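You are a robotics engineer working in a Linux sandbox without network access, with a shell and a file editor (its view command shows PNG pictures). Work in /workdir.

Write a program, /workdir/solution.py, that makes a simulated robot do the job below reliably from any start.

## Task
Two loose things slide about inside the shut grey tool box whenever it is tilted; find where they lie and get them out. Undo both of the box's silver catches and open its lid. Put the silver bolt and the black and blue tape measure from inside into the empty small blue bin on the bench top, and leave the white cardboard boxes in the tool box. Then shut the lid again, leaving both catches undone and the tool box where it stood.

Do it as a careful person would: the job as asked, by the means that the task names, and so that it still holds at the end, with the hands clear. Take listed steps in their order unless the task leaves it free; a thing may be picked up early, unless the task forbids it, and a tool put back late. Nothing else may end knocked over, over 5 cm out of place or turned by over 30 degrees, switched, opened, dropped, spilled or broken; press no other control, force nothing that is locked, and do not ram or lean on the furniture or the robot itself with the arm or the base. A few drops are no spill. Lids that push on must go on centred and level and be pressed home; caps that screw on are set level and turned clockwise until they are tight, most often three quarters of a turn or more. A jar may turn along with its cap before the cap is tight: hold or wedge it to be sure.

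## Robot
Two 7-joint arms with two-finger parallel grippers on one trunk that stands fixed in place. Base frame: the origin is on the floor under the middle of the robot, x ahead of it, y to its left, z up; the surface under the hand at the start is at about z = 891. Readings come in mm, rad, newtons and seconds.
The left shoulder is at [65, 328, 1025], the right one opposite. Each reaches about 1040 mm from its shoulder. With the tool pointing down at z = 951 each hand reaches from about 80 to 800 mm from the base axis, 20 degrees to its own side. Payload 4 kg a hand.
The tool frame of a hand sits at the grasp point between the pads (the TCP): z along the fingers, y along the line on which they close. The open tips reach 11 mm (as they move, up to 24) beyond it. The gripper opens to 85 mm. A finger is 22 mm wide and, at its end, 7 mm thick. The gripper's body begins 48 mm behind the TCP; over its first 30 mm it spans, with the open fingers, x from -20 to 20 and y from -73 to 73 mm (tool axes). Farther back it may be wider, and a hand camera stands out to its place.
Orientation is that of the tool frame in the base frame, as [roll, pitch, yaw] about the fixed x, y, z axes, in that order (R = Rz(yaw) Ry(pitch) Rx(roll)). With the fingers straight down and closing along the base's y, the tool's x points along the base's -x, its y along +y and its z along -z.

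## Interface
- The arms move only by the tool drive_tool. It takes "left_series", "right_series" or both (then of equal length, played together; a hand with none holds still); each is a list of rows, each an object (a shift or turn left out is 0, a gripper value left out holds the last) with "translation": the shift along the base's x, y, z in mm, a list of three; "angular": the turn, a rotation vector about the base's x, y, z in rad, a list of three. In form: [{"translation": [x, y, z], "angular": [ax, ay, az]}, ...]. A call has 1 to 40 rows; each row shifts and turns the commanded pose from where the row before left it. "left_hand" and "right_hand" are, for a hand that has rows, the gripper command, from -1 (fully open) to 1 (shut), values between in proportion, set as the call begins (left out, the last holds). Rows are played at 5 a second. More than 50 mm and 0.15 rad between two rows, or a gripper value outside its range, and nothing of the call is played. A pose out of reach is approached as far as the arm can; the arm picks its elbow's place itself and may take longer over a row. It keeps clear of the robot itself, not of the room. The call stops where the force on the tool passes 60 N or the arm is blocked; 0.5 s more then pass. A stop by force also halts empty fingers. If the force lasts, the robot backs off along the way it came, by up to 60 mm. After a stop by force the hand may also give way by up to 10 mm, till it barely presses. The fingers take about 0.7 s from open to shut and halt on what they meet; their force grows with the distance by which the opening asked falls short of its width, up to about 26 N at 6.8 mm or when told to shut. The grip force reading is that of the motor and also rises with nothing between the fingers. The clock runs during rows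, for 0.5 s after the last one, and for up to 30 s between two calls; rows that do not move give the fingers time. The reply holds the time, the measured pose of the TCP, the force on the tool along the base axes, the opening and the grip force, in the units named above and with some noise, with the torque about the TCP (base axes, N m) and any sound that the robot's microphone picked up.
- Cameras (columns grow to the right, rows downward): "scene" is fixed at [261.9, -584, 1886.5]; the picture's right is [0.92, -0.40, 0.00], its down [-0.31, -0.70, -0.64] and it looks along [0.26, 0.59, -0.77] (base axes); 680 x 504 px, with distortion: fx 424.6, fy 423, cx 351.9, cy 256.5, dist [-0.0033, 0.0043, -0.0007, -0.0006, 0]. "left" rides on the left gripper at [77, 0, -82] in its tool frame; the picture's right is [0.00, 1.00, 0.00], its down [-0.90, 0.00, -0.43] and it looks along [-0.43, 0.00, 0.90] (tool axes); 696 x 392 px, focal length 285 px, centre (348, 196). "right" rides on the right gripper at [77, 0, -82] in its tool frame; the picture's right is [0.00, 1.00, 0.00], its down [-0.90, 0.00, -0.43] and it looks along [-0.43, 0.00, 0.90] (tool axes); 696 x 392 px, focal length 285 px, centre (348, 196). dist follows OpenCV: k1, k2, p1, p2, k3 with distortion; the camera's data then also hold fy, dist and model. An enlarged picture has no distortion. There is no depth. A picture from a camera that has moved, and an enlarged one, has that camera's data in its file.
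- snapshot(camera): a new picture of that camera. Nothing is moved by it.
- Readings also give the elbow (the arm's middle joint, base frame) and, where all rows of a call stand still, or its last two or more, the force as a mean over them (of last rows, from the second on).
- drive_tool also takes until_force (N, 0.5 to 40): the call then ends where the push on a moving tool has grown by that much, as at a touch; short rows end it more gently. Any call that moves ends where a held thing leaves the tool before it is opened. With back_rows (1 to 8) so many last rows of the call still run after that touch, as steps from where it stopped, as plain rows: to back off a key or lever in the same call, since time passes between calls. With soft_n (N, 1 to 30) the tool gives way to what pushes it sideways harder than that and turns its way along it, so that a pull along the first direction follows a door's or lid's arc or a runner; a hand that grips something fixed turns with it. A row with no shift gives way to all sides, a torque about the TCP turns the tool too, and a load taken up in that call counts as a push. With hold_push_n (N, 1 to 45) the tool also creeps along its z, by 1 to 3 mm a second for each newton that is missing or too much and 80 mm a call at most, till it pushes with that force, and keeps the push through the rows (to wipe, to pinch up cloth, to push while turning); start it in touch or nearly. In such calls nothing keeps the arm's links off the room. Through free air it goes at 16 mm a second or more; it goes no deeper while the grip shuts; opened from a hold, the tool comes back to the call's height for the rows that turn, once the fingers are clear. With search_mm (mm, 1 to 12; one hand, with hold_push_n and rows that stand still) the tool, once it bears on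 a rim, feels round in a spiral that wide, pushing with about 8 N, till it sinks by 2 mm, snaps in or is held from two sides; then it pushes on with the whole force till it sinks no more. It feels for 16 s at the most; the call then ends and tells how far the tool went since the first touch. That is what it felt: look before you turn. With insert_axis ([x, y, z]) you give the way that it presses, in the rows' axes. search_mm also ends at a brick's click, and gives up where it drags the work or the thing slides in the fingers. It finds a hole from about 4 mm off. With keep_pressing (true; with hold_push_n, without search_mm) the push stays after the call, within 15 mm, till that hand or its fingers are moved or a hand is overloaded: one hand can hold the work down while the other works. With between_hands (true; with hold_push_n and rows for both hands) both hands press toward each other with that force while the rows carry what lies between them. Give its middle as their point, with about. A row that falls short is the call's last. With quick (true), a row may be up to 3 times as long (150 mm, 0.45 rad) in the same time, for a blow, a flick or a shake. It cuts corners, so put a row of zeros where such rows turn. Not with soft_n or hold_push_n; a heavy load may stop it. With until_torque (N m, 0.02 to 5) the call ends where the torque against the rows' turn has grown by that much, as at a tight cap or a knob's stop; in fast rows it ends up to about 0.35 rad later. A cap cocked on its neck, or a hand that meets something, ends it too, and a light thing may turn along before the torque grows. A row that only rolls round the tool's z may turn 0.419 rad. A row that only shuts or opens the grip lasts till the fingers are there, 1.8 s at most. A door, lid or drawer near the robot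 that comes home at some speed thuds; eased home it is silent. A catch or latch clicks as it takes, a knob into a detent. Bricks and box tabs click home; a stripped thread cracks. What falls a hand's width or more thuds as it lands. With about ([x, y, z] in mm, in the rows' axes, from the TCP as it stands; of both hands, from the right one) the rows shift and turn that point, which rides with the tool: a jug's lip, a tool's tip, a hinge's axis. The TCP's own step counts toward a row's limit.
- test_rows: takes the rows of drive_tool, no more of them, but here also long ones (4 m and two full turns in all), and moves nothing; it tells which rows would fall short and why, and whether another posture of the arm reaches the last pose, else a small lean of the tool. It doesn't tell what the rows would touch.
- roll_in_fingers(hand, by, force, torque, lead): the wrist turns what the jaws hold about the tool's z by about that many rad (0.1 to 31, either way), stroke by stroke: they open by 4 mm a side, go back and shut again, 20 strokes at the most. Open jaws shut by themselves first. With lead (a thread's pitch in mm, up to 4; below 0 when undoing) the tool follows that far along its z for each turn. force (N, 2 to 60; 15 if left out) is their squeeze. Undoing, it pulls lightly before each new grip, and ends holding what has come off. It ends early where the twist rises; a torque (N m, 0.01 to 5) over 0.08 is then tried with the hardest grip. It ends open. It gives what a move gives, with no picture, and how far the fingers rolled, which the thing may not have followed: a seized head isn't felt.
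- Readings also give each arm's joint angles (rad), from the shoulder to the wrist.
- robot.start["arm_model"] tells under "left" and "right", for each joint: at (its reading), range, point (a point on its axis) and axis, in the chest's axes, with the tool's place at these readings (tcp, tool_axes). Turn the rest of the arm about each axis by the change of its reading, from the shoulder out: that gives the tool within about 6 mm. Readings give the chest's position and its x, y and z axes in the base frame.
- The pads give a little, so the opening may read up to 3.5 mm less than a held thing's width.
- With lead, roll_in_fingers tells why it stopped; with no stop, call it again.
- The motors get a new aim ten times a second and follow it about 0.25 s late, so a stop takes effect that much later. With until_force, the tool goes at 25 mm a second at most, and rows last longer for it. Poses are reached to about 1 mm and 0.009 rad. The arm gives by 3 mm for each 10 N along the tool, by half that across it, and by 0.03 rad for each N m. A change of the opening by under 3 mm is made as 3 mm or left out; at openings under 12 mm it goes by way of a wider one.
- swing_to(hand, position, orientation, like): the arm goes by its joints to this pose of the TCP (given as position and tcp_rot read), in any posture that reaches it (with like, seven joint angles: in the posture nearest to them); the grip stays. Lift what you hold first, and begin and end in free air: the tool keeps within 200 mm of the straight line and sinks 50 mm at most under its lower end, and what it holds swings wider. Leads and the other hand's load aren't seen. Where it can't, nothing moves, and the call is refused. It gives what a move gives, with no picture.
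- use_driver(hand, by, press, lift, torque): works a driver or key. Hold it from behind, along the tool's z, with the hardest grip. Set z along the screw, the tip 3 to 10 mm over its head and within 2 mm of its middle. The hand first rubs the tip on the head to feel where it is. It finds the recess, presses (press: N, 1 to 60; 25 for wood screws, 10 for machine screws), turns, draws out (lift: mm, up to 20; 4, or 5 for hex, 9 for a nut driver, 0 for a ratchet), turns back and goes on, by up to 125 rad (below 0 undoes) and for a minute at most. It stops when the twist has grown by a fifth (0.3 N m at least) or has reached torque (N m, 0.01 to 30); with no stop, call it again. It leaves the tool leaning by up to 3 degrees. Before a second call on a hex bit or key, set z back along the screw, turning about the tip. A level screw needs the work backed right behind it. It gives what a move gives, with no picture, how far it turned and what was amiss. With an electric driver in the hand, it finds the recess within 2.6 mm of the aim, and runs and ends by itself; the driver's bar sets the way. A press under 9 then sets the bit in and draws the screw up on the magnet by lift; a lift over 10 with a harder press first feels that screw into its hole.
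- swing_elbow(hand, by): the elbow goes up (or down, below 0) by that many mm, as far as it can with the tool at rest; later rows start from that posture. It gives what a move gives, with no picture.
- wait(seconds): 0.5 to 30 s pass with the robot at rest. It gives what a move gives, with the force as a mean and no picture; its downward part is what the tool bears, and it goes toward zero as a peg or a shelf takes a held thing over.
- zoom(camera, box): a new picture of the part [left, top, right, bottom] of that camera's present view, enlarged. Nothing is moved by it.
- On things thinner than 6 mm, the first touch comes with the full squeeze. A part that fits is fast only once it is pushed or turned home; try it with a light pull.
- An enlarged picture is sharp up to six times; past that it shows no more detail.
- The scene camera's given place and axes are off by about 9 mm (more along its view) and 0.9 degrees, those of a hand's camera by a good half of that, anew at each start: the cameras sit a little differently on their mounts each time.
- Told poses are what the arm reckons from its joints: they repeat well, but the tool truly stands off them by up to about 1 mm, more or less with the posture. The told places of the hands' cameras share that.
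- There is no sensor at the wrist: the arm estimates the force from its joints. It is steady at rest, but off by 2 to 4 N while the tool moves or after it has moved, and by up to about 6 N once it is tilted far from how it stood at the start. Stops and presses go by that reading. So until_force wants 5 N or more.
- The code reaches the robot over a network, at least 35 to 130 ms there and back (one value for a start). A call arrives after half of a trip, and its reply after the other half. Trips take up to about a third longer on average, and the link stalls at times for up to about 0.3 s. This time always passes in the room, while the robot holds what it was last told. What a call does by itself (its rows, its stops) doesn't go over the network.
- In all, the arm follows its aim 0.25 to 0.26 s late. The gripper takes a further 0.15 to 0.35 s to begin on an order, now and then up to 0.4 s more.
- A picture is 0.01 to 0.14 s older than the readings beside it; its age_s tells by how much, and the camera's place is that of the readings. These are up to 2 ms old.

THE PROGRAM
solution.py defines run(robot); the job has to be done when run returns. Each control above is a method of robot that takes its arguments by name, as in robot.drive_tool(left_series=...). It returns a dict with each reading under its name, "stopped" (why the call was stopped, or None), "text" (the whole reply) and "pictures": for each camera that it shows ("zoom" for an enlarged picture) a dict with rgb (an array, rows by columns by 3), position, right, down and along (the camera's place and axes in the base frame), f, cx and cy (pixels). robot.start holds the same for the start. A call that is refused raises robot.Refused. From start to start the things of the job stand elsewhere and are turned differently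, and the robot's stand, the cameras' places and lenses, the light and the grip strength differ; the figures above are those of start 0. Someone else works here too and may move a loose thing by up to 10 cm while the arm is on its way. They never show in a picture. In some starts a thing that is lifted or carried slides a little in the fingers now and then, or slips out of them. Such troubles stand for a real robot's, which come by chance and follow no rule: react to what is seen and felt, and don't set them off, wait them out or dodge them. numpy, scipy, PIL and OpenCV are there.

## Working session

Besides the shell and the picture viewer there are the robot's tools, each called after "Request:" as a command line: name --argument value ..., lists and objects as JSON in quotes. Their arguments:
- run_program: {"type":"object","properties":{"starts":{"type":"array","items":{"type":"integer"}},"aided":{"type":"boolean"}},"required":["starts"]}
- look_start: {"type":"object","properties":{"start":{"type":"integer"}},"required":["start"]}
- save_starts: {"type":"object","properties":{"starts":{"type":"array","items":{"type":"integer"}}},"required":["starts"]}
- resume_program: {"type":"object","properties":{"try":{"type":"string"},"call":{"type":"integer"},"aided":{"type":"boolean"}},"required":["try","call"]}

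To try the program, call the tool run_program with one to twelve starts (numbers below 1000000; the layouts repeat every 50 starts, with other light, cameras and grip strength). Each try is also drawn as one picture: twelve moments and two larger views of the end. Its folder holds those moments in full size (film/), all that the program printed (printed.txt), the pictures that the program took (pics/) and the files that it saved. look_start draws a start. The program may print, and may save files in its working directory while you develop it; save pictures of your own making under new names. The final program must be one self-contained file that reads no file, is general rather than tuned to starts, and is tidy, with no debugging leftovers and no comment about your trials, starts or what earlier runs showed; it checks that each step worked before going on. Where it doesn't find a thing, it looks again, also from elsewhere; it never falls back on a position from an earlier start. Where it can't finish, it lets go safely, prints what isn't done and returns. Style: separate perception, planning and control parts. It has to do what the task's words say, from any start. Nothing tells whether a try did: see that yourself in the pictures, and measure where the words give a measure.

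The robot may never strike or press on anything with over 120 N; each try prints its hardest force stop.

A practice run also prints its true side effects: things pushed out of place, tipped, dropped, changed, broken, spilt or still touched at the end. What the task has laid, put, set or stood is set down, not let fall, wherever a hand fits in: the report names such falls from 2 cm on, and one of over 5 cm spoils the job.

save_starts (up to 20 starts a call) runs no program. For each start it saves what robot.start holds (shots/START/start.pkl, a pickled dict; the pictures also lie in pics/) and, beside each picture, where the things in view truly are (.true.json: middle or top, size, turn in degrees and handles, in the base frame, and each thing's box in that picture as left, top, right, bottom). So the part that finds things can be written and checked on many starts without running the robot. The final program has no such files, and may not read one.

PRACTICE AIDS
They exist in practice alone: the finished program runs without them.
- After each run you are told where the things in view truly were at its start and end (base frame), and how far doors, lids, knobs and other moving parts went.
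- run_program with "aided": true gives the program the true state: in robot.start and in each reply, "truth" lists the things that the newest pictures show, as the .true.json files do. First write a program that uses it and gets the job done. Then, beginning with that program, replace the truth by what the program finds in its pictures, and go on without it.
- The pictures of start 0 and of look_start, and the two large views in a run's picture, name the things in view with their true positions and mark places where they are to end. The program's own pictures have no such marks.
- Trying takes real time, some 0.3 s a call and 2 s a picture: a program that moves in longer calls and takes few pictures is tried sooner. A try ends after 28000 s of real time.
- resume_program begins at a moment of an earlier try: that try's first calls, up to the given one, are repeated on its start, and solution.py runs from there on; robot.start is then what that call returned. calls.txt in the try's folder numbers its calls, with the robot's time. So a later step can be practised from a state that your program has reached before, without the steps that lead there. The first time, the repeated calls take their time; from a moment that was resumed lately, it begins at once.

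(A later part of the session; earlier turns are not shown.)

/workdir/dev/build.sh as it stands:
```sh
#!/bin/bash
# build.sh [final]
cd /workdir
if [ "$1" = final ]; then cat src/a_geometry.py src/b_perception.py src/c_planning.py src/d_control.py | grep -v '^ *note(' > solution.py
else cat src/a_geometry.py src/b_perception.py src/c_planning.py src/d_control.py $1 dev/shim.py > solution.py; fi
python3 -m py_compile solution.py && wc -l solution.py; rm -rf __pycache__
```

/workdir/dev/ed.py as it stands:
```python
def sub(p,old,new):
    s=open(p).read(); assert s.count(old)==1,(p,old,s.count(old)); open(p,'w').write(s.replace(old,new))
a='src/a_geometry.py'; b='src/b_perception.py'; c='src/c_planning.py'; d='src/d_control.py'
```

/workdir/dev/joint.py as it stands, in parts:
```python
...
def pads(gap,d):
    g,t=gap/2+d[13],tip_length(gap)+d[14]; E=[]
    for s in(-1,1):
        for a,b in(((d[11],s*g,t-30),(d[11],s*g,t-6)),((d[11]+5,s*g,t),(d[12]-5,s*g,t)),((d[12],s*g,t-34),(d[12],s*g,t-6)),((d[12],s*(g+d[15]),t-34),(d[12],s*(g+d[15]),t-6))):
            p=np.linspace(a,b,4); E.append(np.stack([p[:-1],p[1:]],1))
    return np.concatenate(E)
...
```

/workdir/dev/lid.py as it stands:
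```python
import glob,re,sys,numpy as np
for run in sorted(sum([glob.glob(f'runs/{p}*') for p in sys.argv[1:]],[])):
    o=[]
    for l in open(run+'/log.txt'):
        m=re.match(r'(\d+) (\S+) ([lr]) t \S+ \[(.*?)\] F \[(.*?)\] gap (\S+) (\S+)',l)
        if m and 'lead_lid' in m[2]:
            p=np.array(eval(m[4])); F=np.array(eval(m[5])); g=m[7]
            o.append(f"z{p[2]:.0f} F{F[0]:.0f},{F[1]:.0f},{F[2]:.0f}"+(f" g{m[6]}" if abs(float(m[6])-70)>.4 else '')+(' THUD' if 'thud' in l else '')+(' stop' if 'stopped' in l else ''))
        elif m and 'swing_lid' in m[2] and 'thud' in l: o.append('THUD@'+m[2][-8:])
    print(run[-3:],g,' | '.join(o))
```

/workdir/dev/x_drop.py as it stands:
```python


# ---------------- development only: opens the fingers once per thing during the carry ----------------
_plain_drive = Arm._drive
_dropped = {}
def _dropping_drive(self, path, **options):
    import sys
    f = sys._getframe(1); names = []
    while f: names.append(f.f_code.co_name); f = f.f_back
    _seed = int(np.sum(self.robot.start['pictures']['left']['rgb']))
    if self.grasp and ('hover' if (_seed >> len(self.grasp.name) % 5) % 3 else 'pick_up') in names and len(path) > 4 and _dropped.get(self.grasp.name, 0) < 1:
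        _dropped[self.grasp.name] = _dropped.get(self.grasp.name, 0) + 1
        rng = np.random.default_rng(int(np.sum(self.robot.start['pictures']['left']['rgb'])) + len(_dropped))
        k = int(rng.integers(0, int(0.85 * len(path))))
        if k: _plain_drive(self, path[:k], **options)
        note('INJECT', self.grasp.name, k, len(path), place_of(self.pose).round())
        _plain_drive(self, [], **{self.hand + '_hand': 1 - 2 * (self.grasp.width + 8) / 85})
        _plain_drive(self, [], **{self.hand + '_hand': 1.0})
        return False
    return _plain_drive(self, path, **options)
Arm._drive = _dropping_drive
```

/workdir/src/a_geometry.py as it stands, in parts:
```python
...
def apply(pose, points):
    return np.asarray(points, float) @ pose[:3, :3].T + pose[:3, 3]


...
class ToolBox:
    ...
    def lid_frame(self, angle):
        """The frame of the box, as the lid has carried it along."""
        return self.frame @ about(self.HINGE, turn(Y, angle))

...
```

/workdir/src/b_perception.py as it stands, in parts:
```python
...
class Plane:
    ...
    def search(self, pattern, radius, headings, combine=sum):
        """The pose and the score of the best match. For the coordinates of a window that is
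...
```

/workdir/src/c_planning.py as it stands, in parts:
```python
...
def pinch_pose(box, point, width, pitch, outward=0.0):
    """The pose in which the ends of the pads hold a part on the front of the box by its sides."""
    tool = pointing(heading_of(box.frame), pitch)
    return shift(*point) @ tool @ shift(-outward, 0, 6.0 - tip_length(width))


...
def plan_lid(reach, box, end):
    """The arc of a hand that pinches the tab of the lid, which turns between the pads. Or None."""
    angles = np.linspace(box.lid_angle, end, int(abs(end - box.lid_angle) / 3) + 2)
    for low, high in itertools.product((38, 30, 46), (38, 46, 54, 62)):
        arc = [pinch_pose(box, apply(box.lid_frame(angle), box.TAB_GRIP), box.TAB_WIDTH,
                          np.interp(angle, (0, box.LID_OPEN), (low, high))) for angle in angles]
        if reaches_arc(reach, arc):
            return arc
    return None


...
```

```bash
cd /workdir && export OMP_NUM_THREADS=1 OPENBLAS_NUM_THREADS=1 && python3 - <<'EOF'
exec(open('dev/ed.py').read())
sub(c,'''    """The arc of a hand that pinches the tab of the lid, which turns between the pads. Or None."""
    angles = np.linspace(box.lid_angle, end, int(abs(end - box.lid_angle) / 3) + 2)
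    for low, high in itertools.product((38, 30, 46), (38, 46, 54, 62)):
        arc = [pinch_pose(box, apply(box.lid_frame(angle), box.TAB_GRIP), box.TAB_WIDTH,
                          np.interp(angle, (0, box.LID_OPEN), (low, high))) for angle in angles]
''','''    """The arc of a hand that pinches the tab of the lid, or None. The tab turns between the pads,
    and rolls along them by some millimetres as it does."""
    def pose_at(angle, pitches):
        roll = np.interp(angle, (0, box.LID_STOP), (2.6, -3.0))
        point = apply(box.lid_frame(angle), box.TAB_GRIP + roll * Z)
        return pinch_pose(box, point, box.TAB_WIDTH, np.interp(angle, (0, box.LID_OPEN), pitches))

    angles = np.linspace(box.lid_angle, end, int(abs(end - box.lid_angle) / 3) + 2)
    for pitches in itertools.product((38, 30, 46), (38, 46, 54, 62)):
        arc = [pose_at(angle, pitches) for angle in angles]
''')
EOF
dev/build.sh dev/x_drop.py
```

```text
1962 solution.py
```

Request:
run_program --starts '[632,634,635,636,638,640,642,643,644,646,649,677]' --aided true

```text
start 632: the program ran to its end; ended at 393 s after 196 calls; force stops 0; side effects: none; picture: runs/028_start632/film.png
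truly, at the start (base frame, mm): left tool box catch middle [534.0, 360.0, 1009.0], turned to 0.0 degrees (shut 0.0, open 80.0); right tool box catch middle [534.0, 140.0, 1009.0], turned to 0.0 degrees (shut 0.0, open 80.0); tool box lid middle [648.0, 250.0, 1057.0], turned to -0.0 degrees (shut 0.0, open 105.0); small storage bin middle [478.0, -219.0, 966.0], turned 11.0 degrees; tool box middle [653.0, 250.0, 954.0], turned -90.0 degrees
truly, at the end (base frame, mm): left tool box catch middle [519.0, 360.0, 979.0], turned to 80.0 degrees (shut 0.0, open 80.0); right tool box catch middle [519.0, 140.0, 979.0], turned to 80.0 degrees (shut 0.0, open 80.0); tool box lid middle [648.0, 250.0, 1057.0], turned to -0.0 degrees (shut 0.0, open 105.0); bolt middle [489.0, -273.0, 903.0], turned -76.0 degrees; small storage bin middle [478.0, -219.0, 966.0], turned 10.0 degrees; tape measure middle [470.0, -178.0, 928.0], turned 101.0 degrees
truly, parts that move: left tool box catch turns from 0 (shut) to 80 (open) degrees: 0 at the start, 0 to 80 on the way, 80 at the end; right tool box catch turns from 0 (shut) to 80 (open) degrees: 0 at the start, 0 to 80 on the way, 80 at the end; tool box lid turns from 0 (shut) to 105 (open) degrees: -0 at the start, -0 to 105 on the way, -0 at the end
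While trying to put the bolt into the bin: the bolt slipped out of the fingers.
While trying to put the tape measure into the bin: the tape measure slipped out of the fingers.
All steps are done. The tool box stands 1 mm and 0 degrees from where it stood.

start 634: the program ran to its end; ended at 399 s after 190 calls; force stops 0; side effects: none; picture: runs/028_start634/film.png
truly, at the start (base frame, mm): left tool box catch middle [484.0, 310.0, 1009.0], turned to 0.0 degrees (shut 0.0, open 80.0); right tool box catch middle [484.0, 90.0, 1009.0], turned to 0.0 degrees (shut 0.0, open 80.0); tool box lid middle [598.0, 200.0, 1057.0], turned to -0.0 degrees (shut 0.0, open 105.0); small storage bin middle [400.0, -335.0, 966.0], turned 0.0 degrees; tool box middle [603.0, 200.0, 954.0], turned -90.0 degrees
truly, at the end (base frame, mm): left tool box catch middle [469.0, 310.0, 979.0], turned to 80.0 degrees (shut 0.0, open 80.0); right tool box catch middle [469.0, 90.0, 979.0], turned to 80.0 degrees (shut 0.0, open 80.0); tool box lid middle [598.0, 200.0, 1057.0], turned to -0.0 degrees (shut 0.0, open 105.0); bolt middle [402.0, -302.0, 903.0], turned -86.0 degrees; small storage bin middle [400.0, -335.0, 966.0], turned 0.0 degrees; tape measure middle [402.0, -395.0, 928.0], turned 90.0 degrees
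truly, parts that move: left tool box catch turns from 0 (shut) to 80 (open) degrees: 0 at the start, 0 to 80 on the way, 80 at the end; right tool box catch turns from 0 (shut) to 80 (open) degrees: 0 at the start, 0 to 80 on the way, 80 at the end; tool box lid turns from 0 (shut) to 105 (open) degrees: -0 at the start, -0 to 105 on the way, -0 at the end
While trying to put the bolt into the bin: the bolt slipped out of the fingers.
While trying to put the tape measure into the bin: the tape measure slipped out of the fingers.
All steps are done. The tool box stands 1 mm and 0 degrees from where it stood.

start 635: the program ran to its end; ended at 1015 s after 507 calls; force stops 0; side effects: none; picture: runs/028_start635/film.png
truly, at the start (base frame, mm): left tool box catch middle [484.0, 360.0, 1009.0], turned to 0.0 degrees (shut 0.0, open 80.0); right tool box catch middle [484.0, 140.0, 1009.0], turned to 0.0 degrees (shut 0.0, open 80.0); tool box lid middle [598.0, 250.0, 1057.0], turned to -0.0 degrees (shut 0.0, open 105.0); small storage bin middle [425.0, -242.0, 966.0], turned 171.0 degrees
truly, at the end (base frame, mm): left tool box catch middle [469.0, 360.0, 979.0], turned to 80.0 degrees (shut 0.0, open 80.0); right tool box catch middle [469.0, 140.0, 979.0], turned to 80.0 degrees (shut 0.0, open 80.0); tool box lid middle [776.0, 250.0, 1110.0], turned to 105.0 degrees (shut 0.0, open 105.0); bolt middle [464.0, 152.0, 897.0], turned 96.0 degrees; small storage bin middle [425.0, -242.0, 966.0], turned 171.0 degrees; tape measure middle [432.0, -197.0, 928.0], turned -80.0 degrees
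truly, parts that move: left tool box catch turns from 0 (shut) to 80 (open) degrees: 0 at the start, 0 to 80 on the way, 80 at the end; right tool box catch turns from 0 (shut) to 80 (open) degrees: 0 at the start, 0 to 80 on the way, 80 at the end; tool box lid turns from 0 (shut) to 105 (open) degrees: -0 at the start, -0 to 105 on the way, 105 at the end
While trying to put the bolt into the bin: the bolt slipped out of the fingers.
While trying to put the bolt into the bin: the pictures do not show the bolt.
While trying to put the bolt into the bin: the pictures do not show the bolt.
While trying to put the tape measure into the bin: the tape measure slipped out of the fingers.
While trying to put the bolt into the bin: the bolt is not where it was.
While trying to put the bolt into the bin: the bolt is not where it was.
While trying to put the bolt into the bin: the bolt is not where it was.
While trying to put the bolt into the bin: the bolt is not where it was.
While trying to put the bolt into the bin: the bolt is not where it was.
While trying to put the bolt into the bin: the bolt is not where it was.
While trying to put the bolt into the bin: the pictures do not show the bolt.
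While trying to put the bolt into the bin: the pictures do not show the bolt.
Stopped: the pictures do not show the bolt. Not done: put the bolt into the bin; shut the lid; see that the left catch is still undone; see that the right catch is still undone.

start 636: the program ran to its end; ended at 496 s after 251 calls; force stops 0; side effects: none; picture: runs/028_start636/film.png
truly, at the start (base frame, mm): left tool box catch middle [484.0, 360.0, 1009.0], turned to 0.0 degrees (shut 0.0, open 80.0); right tool box catch middle [484.0, 140.0, 1009.0], turned to 0.0 degrees (shut 0.0, open 80.0); tool box lid middle [598.0, 250.0, 1057.0], turned to -0.0 degrees (shut 0.0, open 105.0); small storage bin middle [427.0, -126.0, 966.0], turned -8.0 degrees
truly, at the end (base frame, mm): left tool box catch middle [470.0, 362.0, 979.0], turned to 80.0 degrees (shut 0.0, open 80.0); right tool box catch middle [469.0, 142.0, 979.0], turned to 80.0 degrees (shut 0.0, open 80.0); tool box lid middle [598.0, 251.0, 1057.0], turned to -0.0 degrees (shut 0.0, open 105.0); bolt middle [420.0, -188.0, 901.0], turned 79.0 degrees; small storage bin middle [427.0, -127.0, 966.0], turned -8.0 degrees
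truly, parts that move: left tool box catch turns from 0 (shut) to 80 (open) degrees: 0 at the start, 0 to 80 on the way, 80 at the end; right tool box catch turns from 0 (shut) to 80 (open) degrees: 0 at the start, 0 to 80 on the way, 80 at the end; tool box lid turns from 0 (shut) to 105 (open) degrees: -0 at the start, -0 to 105 on the way, -0 at the end
While trying to put the bolt into the bin: the bolt slipped out of the fingers.
While trying to put the bolt into the bin: the bolt is not where it was.
While trying to put the bolt into the bin: the bolt is not where it was.
While trying to put the bolt into the bin: the bolt is not where it was.
While trying to put the tape measure into the bin: the tape measure slipped out of the fingers.
All steps are done. The tool box stands 1 mm and 0 degrees from where it stood.

start 638: the program ran to its end; ended at 352 s after 178 calls; force stops 0; side effects: none; picture: runs/028_start638/film.png
truly, at the start (base frame, mm): left tool box catch middle [434.0, 310.0, 1009.0], turned to 0.0 degrees (shut 0.0, open 80.0); right tool box catch middle [434.0, 90.0, 1009.0], turned to 0.0 degrees (shut 0.0, open 80.0); tool box lid middle [548.0, 200.0, 1057.0], turned to -0.0 degrees (shut 0.0, open 105.0); small storage bin middle [327.0, -230.0, 966.0], turned -2.0 degrees; tool box middle [553.0, 200.0, 954.0], turned -90.0 degrees
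truly, at the end (base frame, mm): left tool box catch middle [419.0, 310.0, 979.0], turned to 80.0 degrees (shut 0.0, open 80.0); right tool box catch middle [419.0, 90.0, 979.0], turned to 80.0 degrees (shut 0.0, open 80.0); tool box lid middle [548.0, 200.0, 1057.0], turned to -0.0 degrees (shut 0.0, open 105.0); bolt middle [331.0, -179.0, 902.0], turned 85.0 degrees; small storage bin middle [327.0, -230.0, 966.0], turned -2.0 degrees; tape measure middle [327.0, -261.0, 928.0], turned -92.0 degrees
truly, parts that move: left tool box catch turns from 0 (shut) to 80 (open) degrees: 0 at the start, 0 to 80 on the way, 80 at the end; right tool box catch turns from 0 (shut) to 80 (open) degrees: 0 at the start, 0 to 80 on the way, 80 at the end; tool box lid turns from 0 (shut) to 105 (open) degrees: -0 at the start, -0 to 105 on the way, -0 at the end
While trying to put the bolt into the bin: the bolt slipped out of the fingers.
While trying to put the tape measure into the bin: the tape measure slipped out of the fingers.
All steps are done. The tool box stands 1 mm and 0 degrees from where it stood.

start 640: the program ran to its end; ended at 573 s after 290 calls; force stops 0; side effects: none; picture: runs/028_start640/film.png
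truly, at the start (base frame, mm): left tool box catch middle [484.0, 260.0, 1009.0], turned to 0.0 degrees (shut 0.0, open 80.0); right tool box catch middle [484.0, 40.0, 1009.0], turned to 0.0 degrees (shut 0.0, open 80.0); tool box lid middle [598.0, 150.0, 1057.0], turned to -0.0 degrees (shut 0.0, open 105.0); small storage bin middle [431.0, -249.0, 966.0], turned -176.0 degrees; tool box middle [603.0, 150.0, 954.0], turned -90.0 degrees
truly, at the end (base frame, mm): left tool box catch middle [477.0, 255.0, 979.0], turned to 80.0 degrees (shut 0.0, open 80.0); right tool box catch middle [484.0, 35.0, 979.0], turned to 80.0 degrees (shut 0.0, open 80.0); tool box lid middle [609.0, 149.0, 1057.0], turned to -0.0 degrees (shut 0.0, open 105.0); bolt middle [484.0, 96.0, 900.0], turned 23.0 degrees; small storage bin middle [431.0, -249.0, 966.0], turned -176.0 degrees; tape measure middle [434.0, -279.0, 928.0], turned -87.0 degrees
truly, parts that move: left tool box catch turns from 0 (shut) to 80 (open) degrees: 0 at the start, 0 to 80 on the way, 80 at the end; right tool box catch turns from 0 (shut) to 80 (open) degrees: 0 at the start, 0 to 80 on the way, 80 at the end; tool box lid turns from 0 (shut) to 105 (open) degrees: -0 at the start, -0 to 105 on the way, -0 at the end
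While trying to put the bolt into the bin: the bolt slipped out of the fingers.
While trying to put the bolt into the bin: the fingers did not get hold of the bolt.
While trying to put the tape measure into the bin: the tape measure slipped out of the fingers.
While trying to put the tape measure into the bin: the right hand did not get to where it was sent.
All steps are done. The tool box stands 12 mm and 2 degrees from where it stood.

start 642: the program ran to its end; ended at 296 s after 142 calls; force stops 0; side effects: none; picture: runs/028_start642/film.png
truly, at the start (base frame, mm): left tool box catch middle [534.0, 260.0, 1009.0], turned to 0.0 degrees (shut 0.0, open 80.0); right tool box catch middle [534.0, 40.0, 1009.0], turned to 0.0 degrees (shut 0.0, open 80.0); tool box lid middle [648.0, 150.0, 1057.0], turned to -0.0 degrees (shut 0.0, open 105.0); small storage bin middle [498.0, -338.0, 966.0], turned -177.0 degrees; tool box middle [653.0, 150.0, 954.0], turned -90.0 degrees
truly, at the end (base frame, mm): left tool box catch middle [518.0, 259.0, 979.0], turned to 80.0 degrees (shut 0.0, open 80.0); right tool box catch middle [518.0, 39.0, 979.0], turned to 80.0 degrees (shut 0.0, open 80.0); tool box lid middle [646.0, 149.0, 1057.0], turned to -0.0 degrees (shut 0.0, open 105.0); bolt middle [530.0, -225.0, 903.0], turned 7.0 degrees; small storage bin middle [498.0, -338.0, 966.0], turned -178.0 degrees; tape measure middle [499.0, -289.0, 928.0], turned -69.0 degrees
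truly, parts that move: left tool box catch turns from 0 (shut) to 80 (open) degrees: 0 at the start, 0 to 80 on the way, 80 at the end; right tool box catch turns from 0 (shut) to 80 (open) degrees: 0 at the start, 0 to 80 on the way, 80 at the end; tool box lid turns from 0 (shut) to 105 (open) degrees: -0 at the start, -0 to 105 on the way, -0 at the end
While trying to put the bolt into the bin: the bolt slipped out of the fingers.
All steps are done. The tool box stands 3 mm and 0 degrees from where it stood.

start 643: the program ran to its end; ended at 386 s after 189 calls; force stops 0; side effects: none; picture: runs/028_start643/film.png
truly, at the start (base frame, mm): left tool box catch middle [434.0, 260.0, 1009.0], turned to 0.0 degrees (shut 0.0, open 80.0); right tool box catch middle [434.0, 40.0, 1009.0], turned to 0.0 degrees (shut 0.0, open 80.0); tool box lid middle [548.0, 150.0, 1057.0], turned to -0.0 degrees (shut 0.0, open 105.0); small storage bin middle [345.0, -378.0, 966.0], turned 175.0 degrees; tool box middle [553.0, 150.0, 954.0], turned -90.0 degrees
truly, at the end (base frame, mm): left tool box catch middle [419.0, 260.0, 979.0], turned to 80.0 degrees (shut 0.0, open 80.0); right tool box catch middle [419.0, 40.0, 979.0], turned to 80.0 degrees (shut 0.0, open 80.0); tool box lid middle [548.0, 150.0, 1057.0], turned to -0.0 degrees (shut 0.0, open 105.0); bolt middle [350.0, -330.0, 902.0], turned 81.0 degrees; small storage bin middle [345.0, -378.0, 966.0], turned 175.0 degrees; tape measure middle [340.0, -424.0, 928.0], turned 66.0 degrees
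truly, parts that move: left tool box catch turns from 0 (shut) to 80 (open) degrees: 0 at the start, 0 to 80 on the way, 80 at the end; right tool box catch turns from 0 (shut) to 80 (open) degrees: 0 at the start, 0 to 80 on the way, 80 at the end; tool box lid turns from 0 (shut) to 105 (open) degrees: -0 at the start, -0 to 105 on the way, -0 at the end
While trying to put the bolt into the bin: the bolt slipped out of the fingers.
While trying to put the tape measure into the bin: the tape measure slipped out of the fingers.
All steps are done. The tool box stands 2 mm and 0 degrees from where it stood.

start 644: the program ran to its end; ended at 429 s after 204 calls; force stops 0; side effects: none; picture: runs/028_start644/film.png
truly, at the start (base frame, mm): left tool box catch middle [484.0, 310.0, 1009.0], turned to 0.0 degrees (shut 0.0, open 80.0); right tool box catch middle [484.0, 90.0, 1009.0], turned to 0.0 degrees (shut 0.0, open 80.0); tool box lid middle [598.0, 200.0, 1057.0], turned to -0.0 degrees (shut 0.0, open 105.0); small storage bin middle [402.0, -222.0, 966.0], turned -14.0 degrees; tool box middle [603.0, 200.0, 954.0], turned -90.0 degrees
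truly, at the end (base frame, mm): left tool box catch middle [469.0, 310.0, 979.0], turned to 80.0 degrees (shut 0.0, open 80.0); right tool box catch middle [469.0, 90.0, 979.0], turned to 80.0 degrees (shut 0.0, open 80.0); tool box lid middle [597.0, 200.0, 1057.0], turned to -0.0 degrees (shut 0.0, open 105.0); bolt middle [397.0, -251.0, 903.0], turned -101.0 degrees; small storage bin middle [402.0, -222.0, 966.0], turned -14.0 degrees; tape measure middle [412.0, -163.0, 928.0], turned -93.0 degrees
truly, parts that move: left tool box catch turns from 0 (shut) to 80 (open) degrees: 0 at the start, 0 to 80 on the way, 80 at the end; right tool box catch turns from 0 (shut) to 80 (open) degrees: 0 at the start, 0 to 80 on the way, 80 at the end; tool box lid turns from 0 (shut) to 105 (open) degrees: -0 at the start, -0 to 105 on the way, -0 at the end
While trying to put the bolt into the bin: the bolt slipped out of the fingers.
While trying to put the tape measure into the bin: the tape measure slipped out of the fingers.
All steps are done. The tool box stands 2 mm and 0 degrees from where it stood.

start 646: the program ran to its end; ended at 287 s after 153 calls; force stops 0; side effects: none; picture: runs/028_start646/film.png
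truly, at the start (base frame, mm): left tool box catch middle [484.0, 260.0, 1009.0], turned to 0.0 degrees (shut 0.0, open 80.0); right tool box catch middle [484.0, 40.0, 1009.0], turned to 0.0 degrees (shut 0.0, open 80.0); tool box lid middle [598.0, 150.0, 1057.0], turned to -0.0 degrees (shut 0.0, open 105.0); small storage bin middle [424.0, -249.0, 966.0], turned 172.0 degrees; tool box middle [603.0, 150.0, 954.0], turned -90.0 degrees
truly, at the end (base frame, mm): left tool box catch middle [469.0, 260.0, 979.0], turned to 80.0 degrees (shut 0.0, open 80.0); right tool box catch middle [469.0, 40.0, 979.0], turned to 80.0 degrees (shut 0.0, open 80.0); tool box lid middle [598.0, 150.0, 1057.0], turned to -0.0 degrees (shut 0.0, open 105.0); small storage bin middle [424.0, -249.0, 966.0], turned 172.0 degrees; tape measure middle [392.0, -188.0, 911.0], turned -116.0 degrees
truly, parts that move: left tool box catch turns from 0 (shut) to 80 (open) degrees: 0 at the start, 0 to 80 on the way, 80 at the end; right tool box catch turns from 0 (shut) to 80 (open) degrees: 0 at the start, 0 to 80 on the way, 80 at the end; tool box lid turns from 0 (shut) to 105 (open) degrees: -0 at the start, -0 to 105 on the way, -0 at the end
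While trying to put the bolt into the bin: the bolt slipped out of the fingers.
While trying to put the tape measure into the bin: the tape measure slipped out of the fingers.
All steps are done. The tool box stands 1 mm and 0 degrees from where it stood.

start 649: the program ran to its end; ended at 352 s after 178 calls; force stops 0; side effects: none; picture: runs/028_start649/film.png
truly, at the start (base frame, mm): left tool box catch middle [484.0, 360.0, 1009.0], turned to 0.0 degrees (shut 0.0, open 80.0); right tool box catch middle [484.0, 140.0, 1009.0], turned to 0.0 degrees (shut 0.0, open 80.0); tool box lid middle [598.0, 250.0, 1057.0], turned to -0.0 degrees (shut 0.0, open 105.0); small storage bin middle [400.0, -289.0, 966.0], turned -11.0 degrees
truly, at the end (base frame, mm): left tool box catch middle [469.0, 360.0, 979.0], turned to 80.0 degrees (shut 0.0, open 80.0); right tool box catch middle [470.0, 140.0, 979.0], turned to 80.0 degrees (shut 0.0, open 80.0); tool box lid middle [598.0, 250.0, 1057.0], turned to -0.0 degrees (shut 0.0, open 105.0); small storage bin middle [400.0, -289.0, 966.0], turned -11.0 degrees
truly, parts that move: left tool box catch turns from 0 (shut) to 80 (open) degrees: 0 at the start, 0 to 80 on the way, 80 at the end; right tool box catch turns from 0 (shut) to 80 (open) degrees: 0 at the start, 0 to 80 on the way, 80 at the end; tool box lid turns from 0 (shut) to 105 (open) degrees: -0 at the start, -0 to 105 on the way, -0 at the end
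While trying to put the bolt into the bin: the bolt slipped out of the fingers.
While trying to put the tape measure into the bin: the tape measure slipped out of the fingers.
All steps are done. The tool box stands 1 mm and 0 degrees from where it stood.

start 677: the program ran to its end; ended at 509 s after 270 calls; force stops 0; side effects: none; picture: runs/028_start677/film.png
truly, at the start (base frame, mm): left tool box catch middle [123.0, 632.0, 1009.0], turned to 0.0 degrees (shut 0.0, open 80.0); right tool box catch middle [279.0, 477.0, 1009.0], turned to 0.0 degrees (shut 0.0, open 80.0); tool box lid middle [281.0, 635.0, 1057.0], turned to -0.0 degrees (shut 0.0, open 105.0); small storage bin middle [530.0, 126.0, 966.0], turned 37.0 degrees; tool box middle [285.0, 639.0, 954.0], turned -45.0 degrees
truly, at the end (base frame, mm): left tool box catch middle [112.0, 623.0, 979.0], turned to 80.0 degrees (shut 0.0, open 80.0); right tool box catch middle [267.0, 467.0, 979.0], turned to 80.0 degrees (shut 0.0, open 80.0); tool box lid middle [280.0, 635.0, 1057.0], turned to -0.0 degrees (shut 0.0, open 105.0); bolt middle [163.0, 368.0, 896.0], turned 14.0 degrees; small storage bin middle [613.0, 79.0, 966.0], turned 37.0 degrees; tape measure middle [631.0, 57.0, 928.0], turned 126.0 degrees
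truly, parts that move: left tool box catch turns from 0 (shut) to 80 (open) degrees: 0 at the start, 0 to 80 on the way, 80 at the end; right tool box catch turns from 0 (shut) to 80 (open) degrees: 0 at the start, 0 to 80 on the way, 80 at the end; tool box lid turns from 0 (shut) to 105 (open) degrees: -0 at the start, -0 to 105 on the way, -0 at the end
While trying to put the bolt into the bin: the bolt slipped out of the fingers.
While trying to put the tape measure into the bin: the tape measure slipped out of the fingers.
While trying to put the tape measure into the bin: the tape measure slipped out of the fingers.
All steps are done. The tool box stands 3 mm and 0 degrees from where it stood.
```

```bash
cd /workdir && python3 dev/lid.py 028; python3 dev/sum.py 028 | sed "s/[0-9]*:\['heard: thud'\]/T/g" | cut -c1-200; cat > dev/bl.py <<'EOF'
# compact story of the search for the bolt/tape
import re,sys
for run in sys.argv[1:]:
    o=[];last=None
    for l in open(run+'/log.txt'):
        f=l.split()
        if f[0].isdigit():
            n=f[0]; w=f[1]
            m=re.search(r"'bolt', \[(.*?)\], (\S+),",l)
            if m and m[1]!=last: last=m[1]; o.append(f'\n  TRUE {[int(x) for x in eval(m[1])]} {m[2]}')
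            if w.endswith('pick_up/set_gap'): o.append(f'{n}:gap{f[f.index("gap")+1]}')
            if w.endswith('drag/follow'): o.append(f'{n}:drag')
            cam='r' if "'right'" in l else 'l'
        elif f[0] in('bolt','upright'):
            p=re.findall(r'-?\d+',l[l.index('['):]); o.append((f"{n}{'m' if 'move' in w else ''}{cam}:" if f[0]=='bolt' else 'U')+f'{f[1]}@{p[0]},{p[1]}')
    print(run,*o)
EOF
python3 dev/bl.py runs/028_start{640,677,636}
```

```text
632 18.0 z1055 F-1,-4,-4 | z1250 F-2,-2,2 | z1246 F-0,0,3 | z1244 F2,2,-2 | z1067 F0,-0,-0 | z1034 F-3,0,0
634 20.1 z1058 F-3,3,-4 | z1251 F0,0,2 | z1247 F0,1,3 | z1246 F2,2,-1 | z1066 F2,3,-3 | z1034 F-0,-0,-1
635 15.6 z1057 F1,1,1 | z1251 F1,3,4 | z1248 F2,2,4
636 20.2 z1056 F-0,-0,-4 | z1248 F1,-1,-1 | z1244 F1,-1,-5 | z1247 F6,-4,-1 | z1067 F2,-3,-2 | z1035 F-0,-4,0
638 16.3 z1059 F-1,-1,-3 | z1251 F1,-4,3 | z1247 F2,-5,2 | z1246 F4,-3,-1 | z1067 F6,1,-3 | z1035 F-1,-0,1
640 13.7 z1056 F-1,2,-4 | z1251 F2,3,-0 | z1247 F-1,3,-1 | z1244 F2,0,-2 | z1067 F4,-3,-3 | z1034 F-0,-3,-2
642 10.3 z1056 F-1,3,-3 | z1247 F-1,4,-1 | z1243 F-0,5,-2 | z1245 F2,4,0 | z1066 F6,1,-3 | z1037 F2,5,6
643 17.0 z1055 F1,5,-3 | z1247 F1,2,-0 | z1243 F-0,4,-3 | z1245 F2,4,1 | z1066 F6,5,-0 | z1034 F0,5,2
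644 23.6 z1057 F-3,2,-4 | z1250 F-1,2,2 | z1247 F0,0,1 | z1246 F0,1,-1 | z1066 F1,-0,-3 | z1035 F-3,-2,4
646 13.9 z1058 F-2,1,-4 | z1248 F0,-1,-3 | z1244 F-1,-2,-7 | z1245 F1,-3,-2 | z1066 F1,-5,-2 | z1033 F-5,-1,-4
649 12.8 z1057 F-2,3,-2 | z1249 F1,-1,1 | z1244 F0,-3,-0 | z1246 F4,-4,1 | z1066 F1,0,-0 | z1039 F-0,-0,1 stop
677 16.5 z1056 F1,-1,-4 | z1248 F2,-2,-4 | z1244 F2,-1,-3 | z1245 F2,0,-1 | z1066 F4,1,-3 | z1036 F3,1,3
028_start632 Fmax 5 elb 2 bin moved 0 [55, 42] l9.7/0.3 T l9.7/0.0 l31.9/0.3 T r31.9/0.1
028_start634 Fmax 6 elb 1 bin moved 0 [33, 60] l9.6/0.2 l9.6/0.2 r31.9/0.2 r31.9/0.3
028_start635 Fmax 7 elb 1 bin moved 0 [396, 46] l9.5/0.3 T l32.0/0.2 T l32.0/0.4
028_start636 Fmax 7 elb 0 bin moved 1 [61, 79] l9.7/0.1 T l9.7/0.7 l31.9/0.2 l69.9/0.2
028_start638 Fmax 7 elb 2 bin moved 0 [51, 31] l9.6/0.3 T l9.9/0.3 l32.0/0.1 T l32.0/0.2
028_start640 Fmax 7 elb 3 bin moved 0 [349, 30] l9.7/0.1 T r22.0/3.4 l32.1/0.0 T r72.0/0.3 199:['heard: thud', 'stopped in row 8 (right hand): the held thing left the tool; the commande r32.1/0.2
028_start642 Fmax 8 elb 2 bin moved 0 [117, 49] l9.5/0.7 T r32.0/1.8
028_start643 Fmax 8 elb 1 bin moved 0 [48, 46] l9.7/0.3 T r10.1/0.2 r31.9/0.0 T r31.9/-0.1
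028_start644 Fmax 7 elb 1 bin moved 0 [29, 60] l9.6/0.2 l9.6/0.2 l32.0/0.5 T l32.0/1.0 r32.0/2.2
028_start646 Fmax 7 elb 2 bin moved 0 [77, 69] l9.7/0.3 T l10.1/0.5 l31.9/0.2 T
028_start649 Fmax 8 elb 2 bin moved 0 [44, 41] l9.7/0.5 l9.7/-0.2 l31.9/0.0 T l31.9/0.4
028_start677 Fmax 8 elb 11 bin moved 95 [535, 28] l9.6/-0.1 l32.0/0.5 l32.0/0.2 r32.0/0.2 l32.0/0.4
runs/028_start640 
  TRUE [600, 100, 904] -90.0 64l:0.88@601,102 69ml:1.2@598,102 70:gap42.0 74ml:0.93@599,118 76:gap9.7 
  TRUE [476, 83, 900] 48.0 86l:0.98@475,83 93mr:0.91@477,80 94:gap78.0 98mr:0.9@478,86 100:gap22.0 101:gap78.0 
  TRUE [484, 96, 900] 23.0 106r:0.75@481,96 110r:0.5@528,-14 114r:0.7@484,97 118r:0.21@471,-80 122r:0.57@667,55 126r:0.18@373,-84 130r:0.48@662,-18 134r:0.58@507,267 U0.3@506,252 138r:0.24@553,-179 U0.12@546,-189 142r:0.23@551,-202 U0.11@547,-186 149l:0.5@648,242 U0.53@628,185 153l:0.2@406,234 U0.11@294,289 157l:0.94@394,-173 166:gap64.0 172:gap32.1 190:gap84.8 196:gap72.0 246:gap64.4 252:gap32.1
runs/028_start677 
  TRUE [318, 601, 904] -45.0 74l:0.84@317,606 78ml:1.32@314,604 79:gap42.2 83ml:1.04@314,605 85:gap9.6 
  TRUE [163, 368, 896] 14.0 96l:0.64@166,370 100l:0.63@166,369 104l:0.43@445,601 108l:0.3@241,497 112l:0.18@358,224 117l:0.28@352,493 121l:0.42@356,691 125l:0.41@417,631 U0.22@413,597 129l:0.45@143,721 U0.17@96,703 133l:0.2@71,540 U0.1@94,641 136l:0.3@452,552 U0.14@452,557 141l:0.87@484,123 150:gap64.0 156:gap32.0 166:gap64.0 172:gap32.0 190:gap64.4 197:gap32.0 227:gap64.0 233:gap32.0
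runs/028_start636 
  TRUE [600, 200, 904] -90.0 63l:0.72@601,205 67l:1.11@600,206 71ml:1.16@600,205 72:gap42.4 76ml:0.91@600,205 78:gap9.7 
  TRUE [445, 131, 897] -133.0 88l:0.36@446,134 92l:0.8@450,135 96ml:0.75@446,130 97l:0.72@446,130 101l:0.43@446,129 105l:0.59@444,128 109l:0.31@512,88 113l:0.87@451,135 117ml:0.65@446,129 U0.35@431,124 118l:0.67@446,129 U0.34@431,124 122l:0.54@446,129 U0.37@442,117 126l:0.48@446,129 U0.35@439,119 130l:0.29@511,88 U0.16@511,67 134l:0.81@451,135 138ml:0.74@446,129 U0.32@431,126 139l:0.78@446,129 143ml:0.9@447,131 144:gap65.9 148ml:0.65@446,128 150:gap9.7 
  TRUE [419, -186, 1069] 78.0 
  TRUE [420, -187, 901] 79.0 165l:1.47@419,-185 173:gap64.4 179:gap31.9 198:drag 199:drag 200:drag 209:gap85.1 215:gap69.9 
  TRUE [420, -188, 901] 79.0
```

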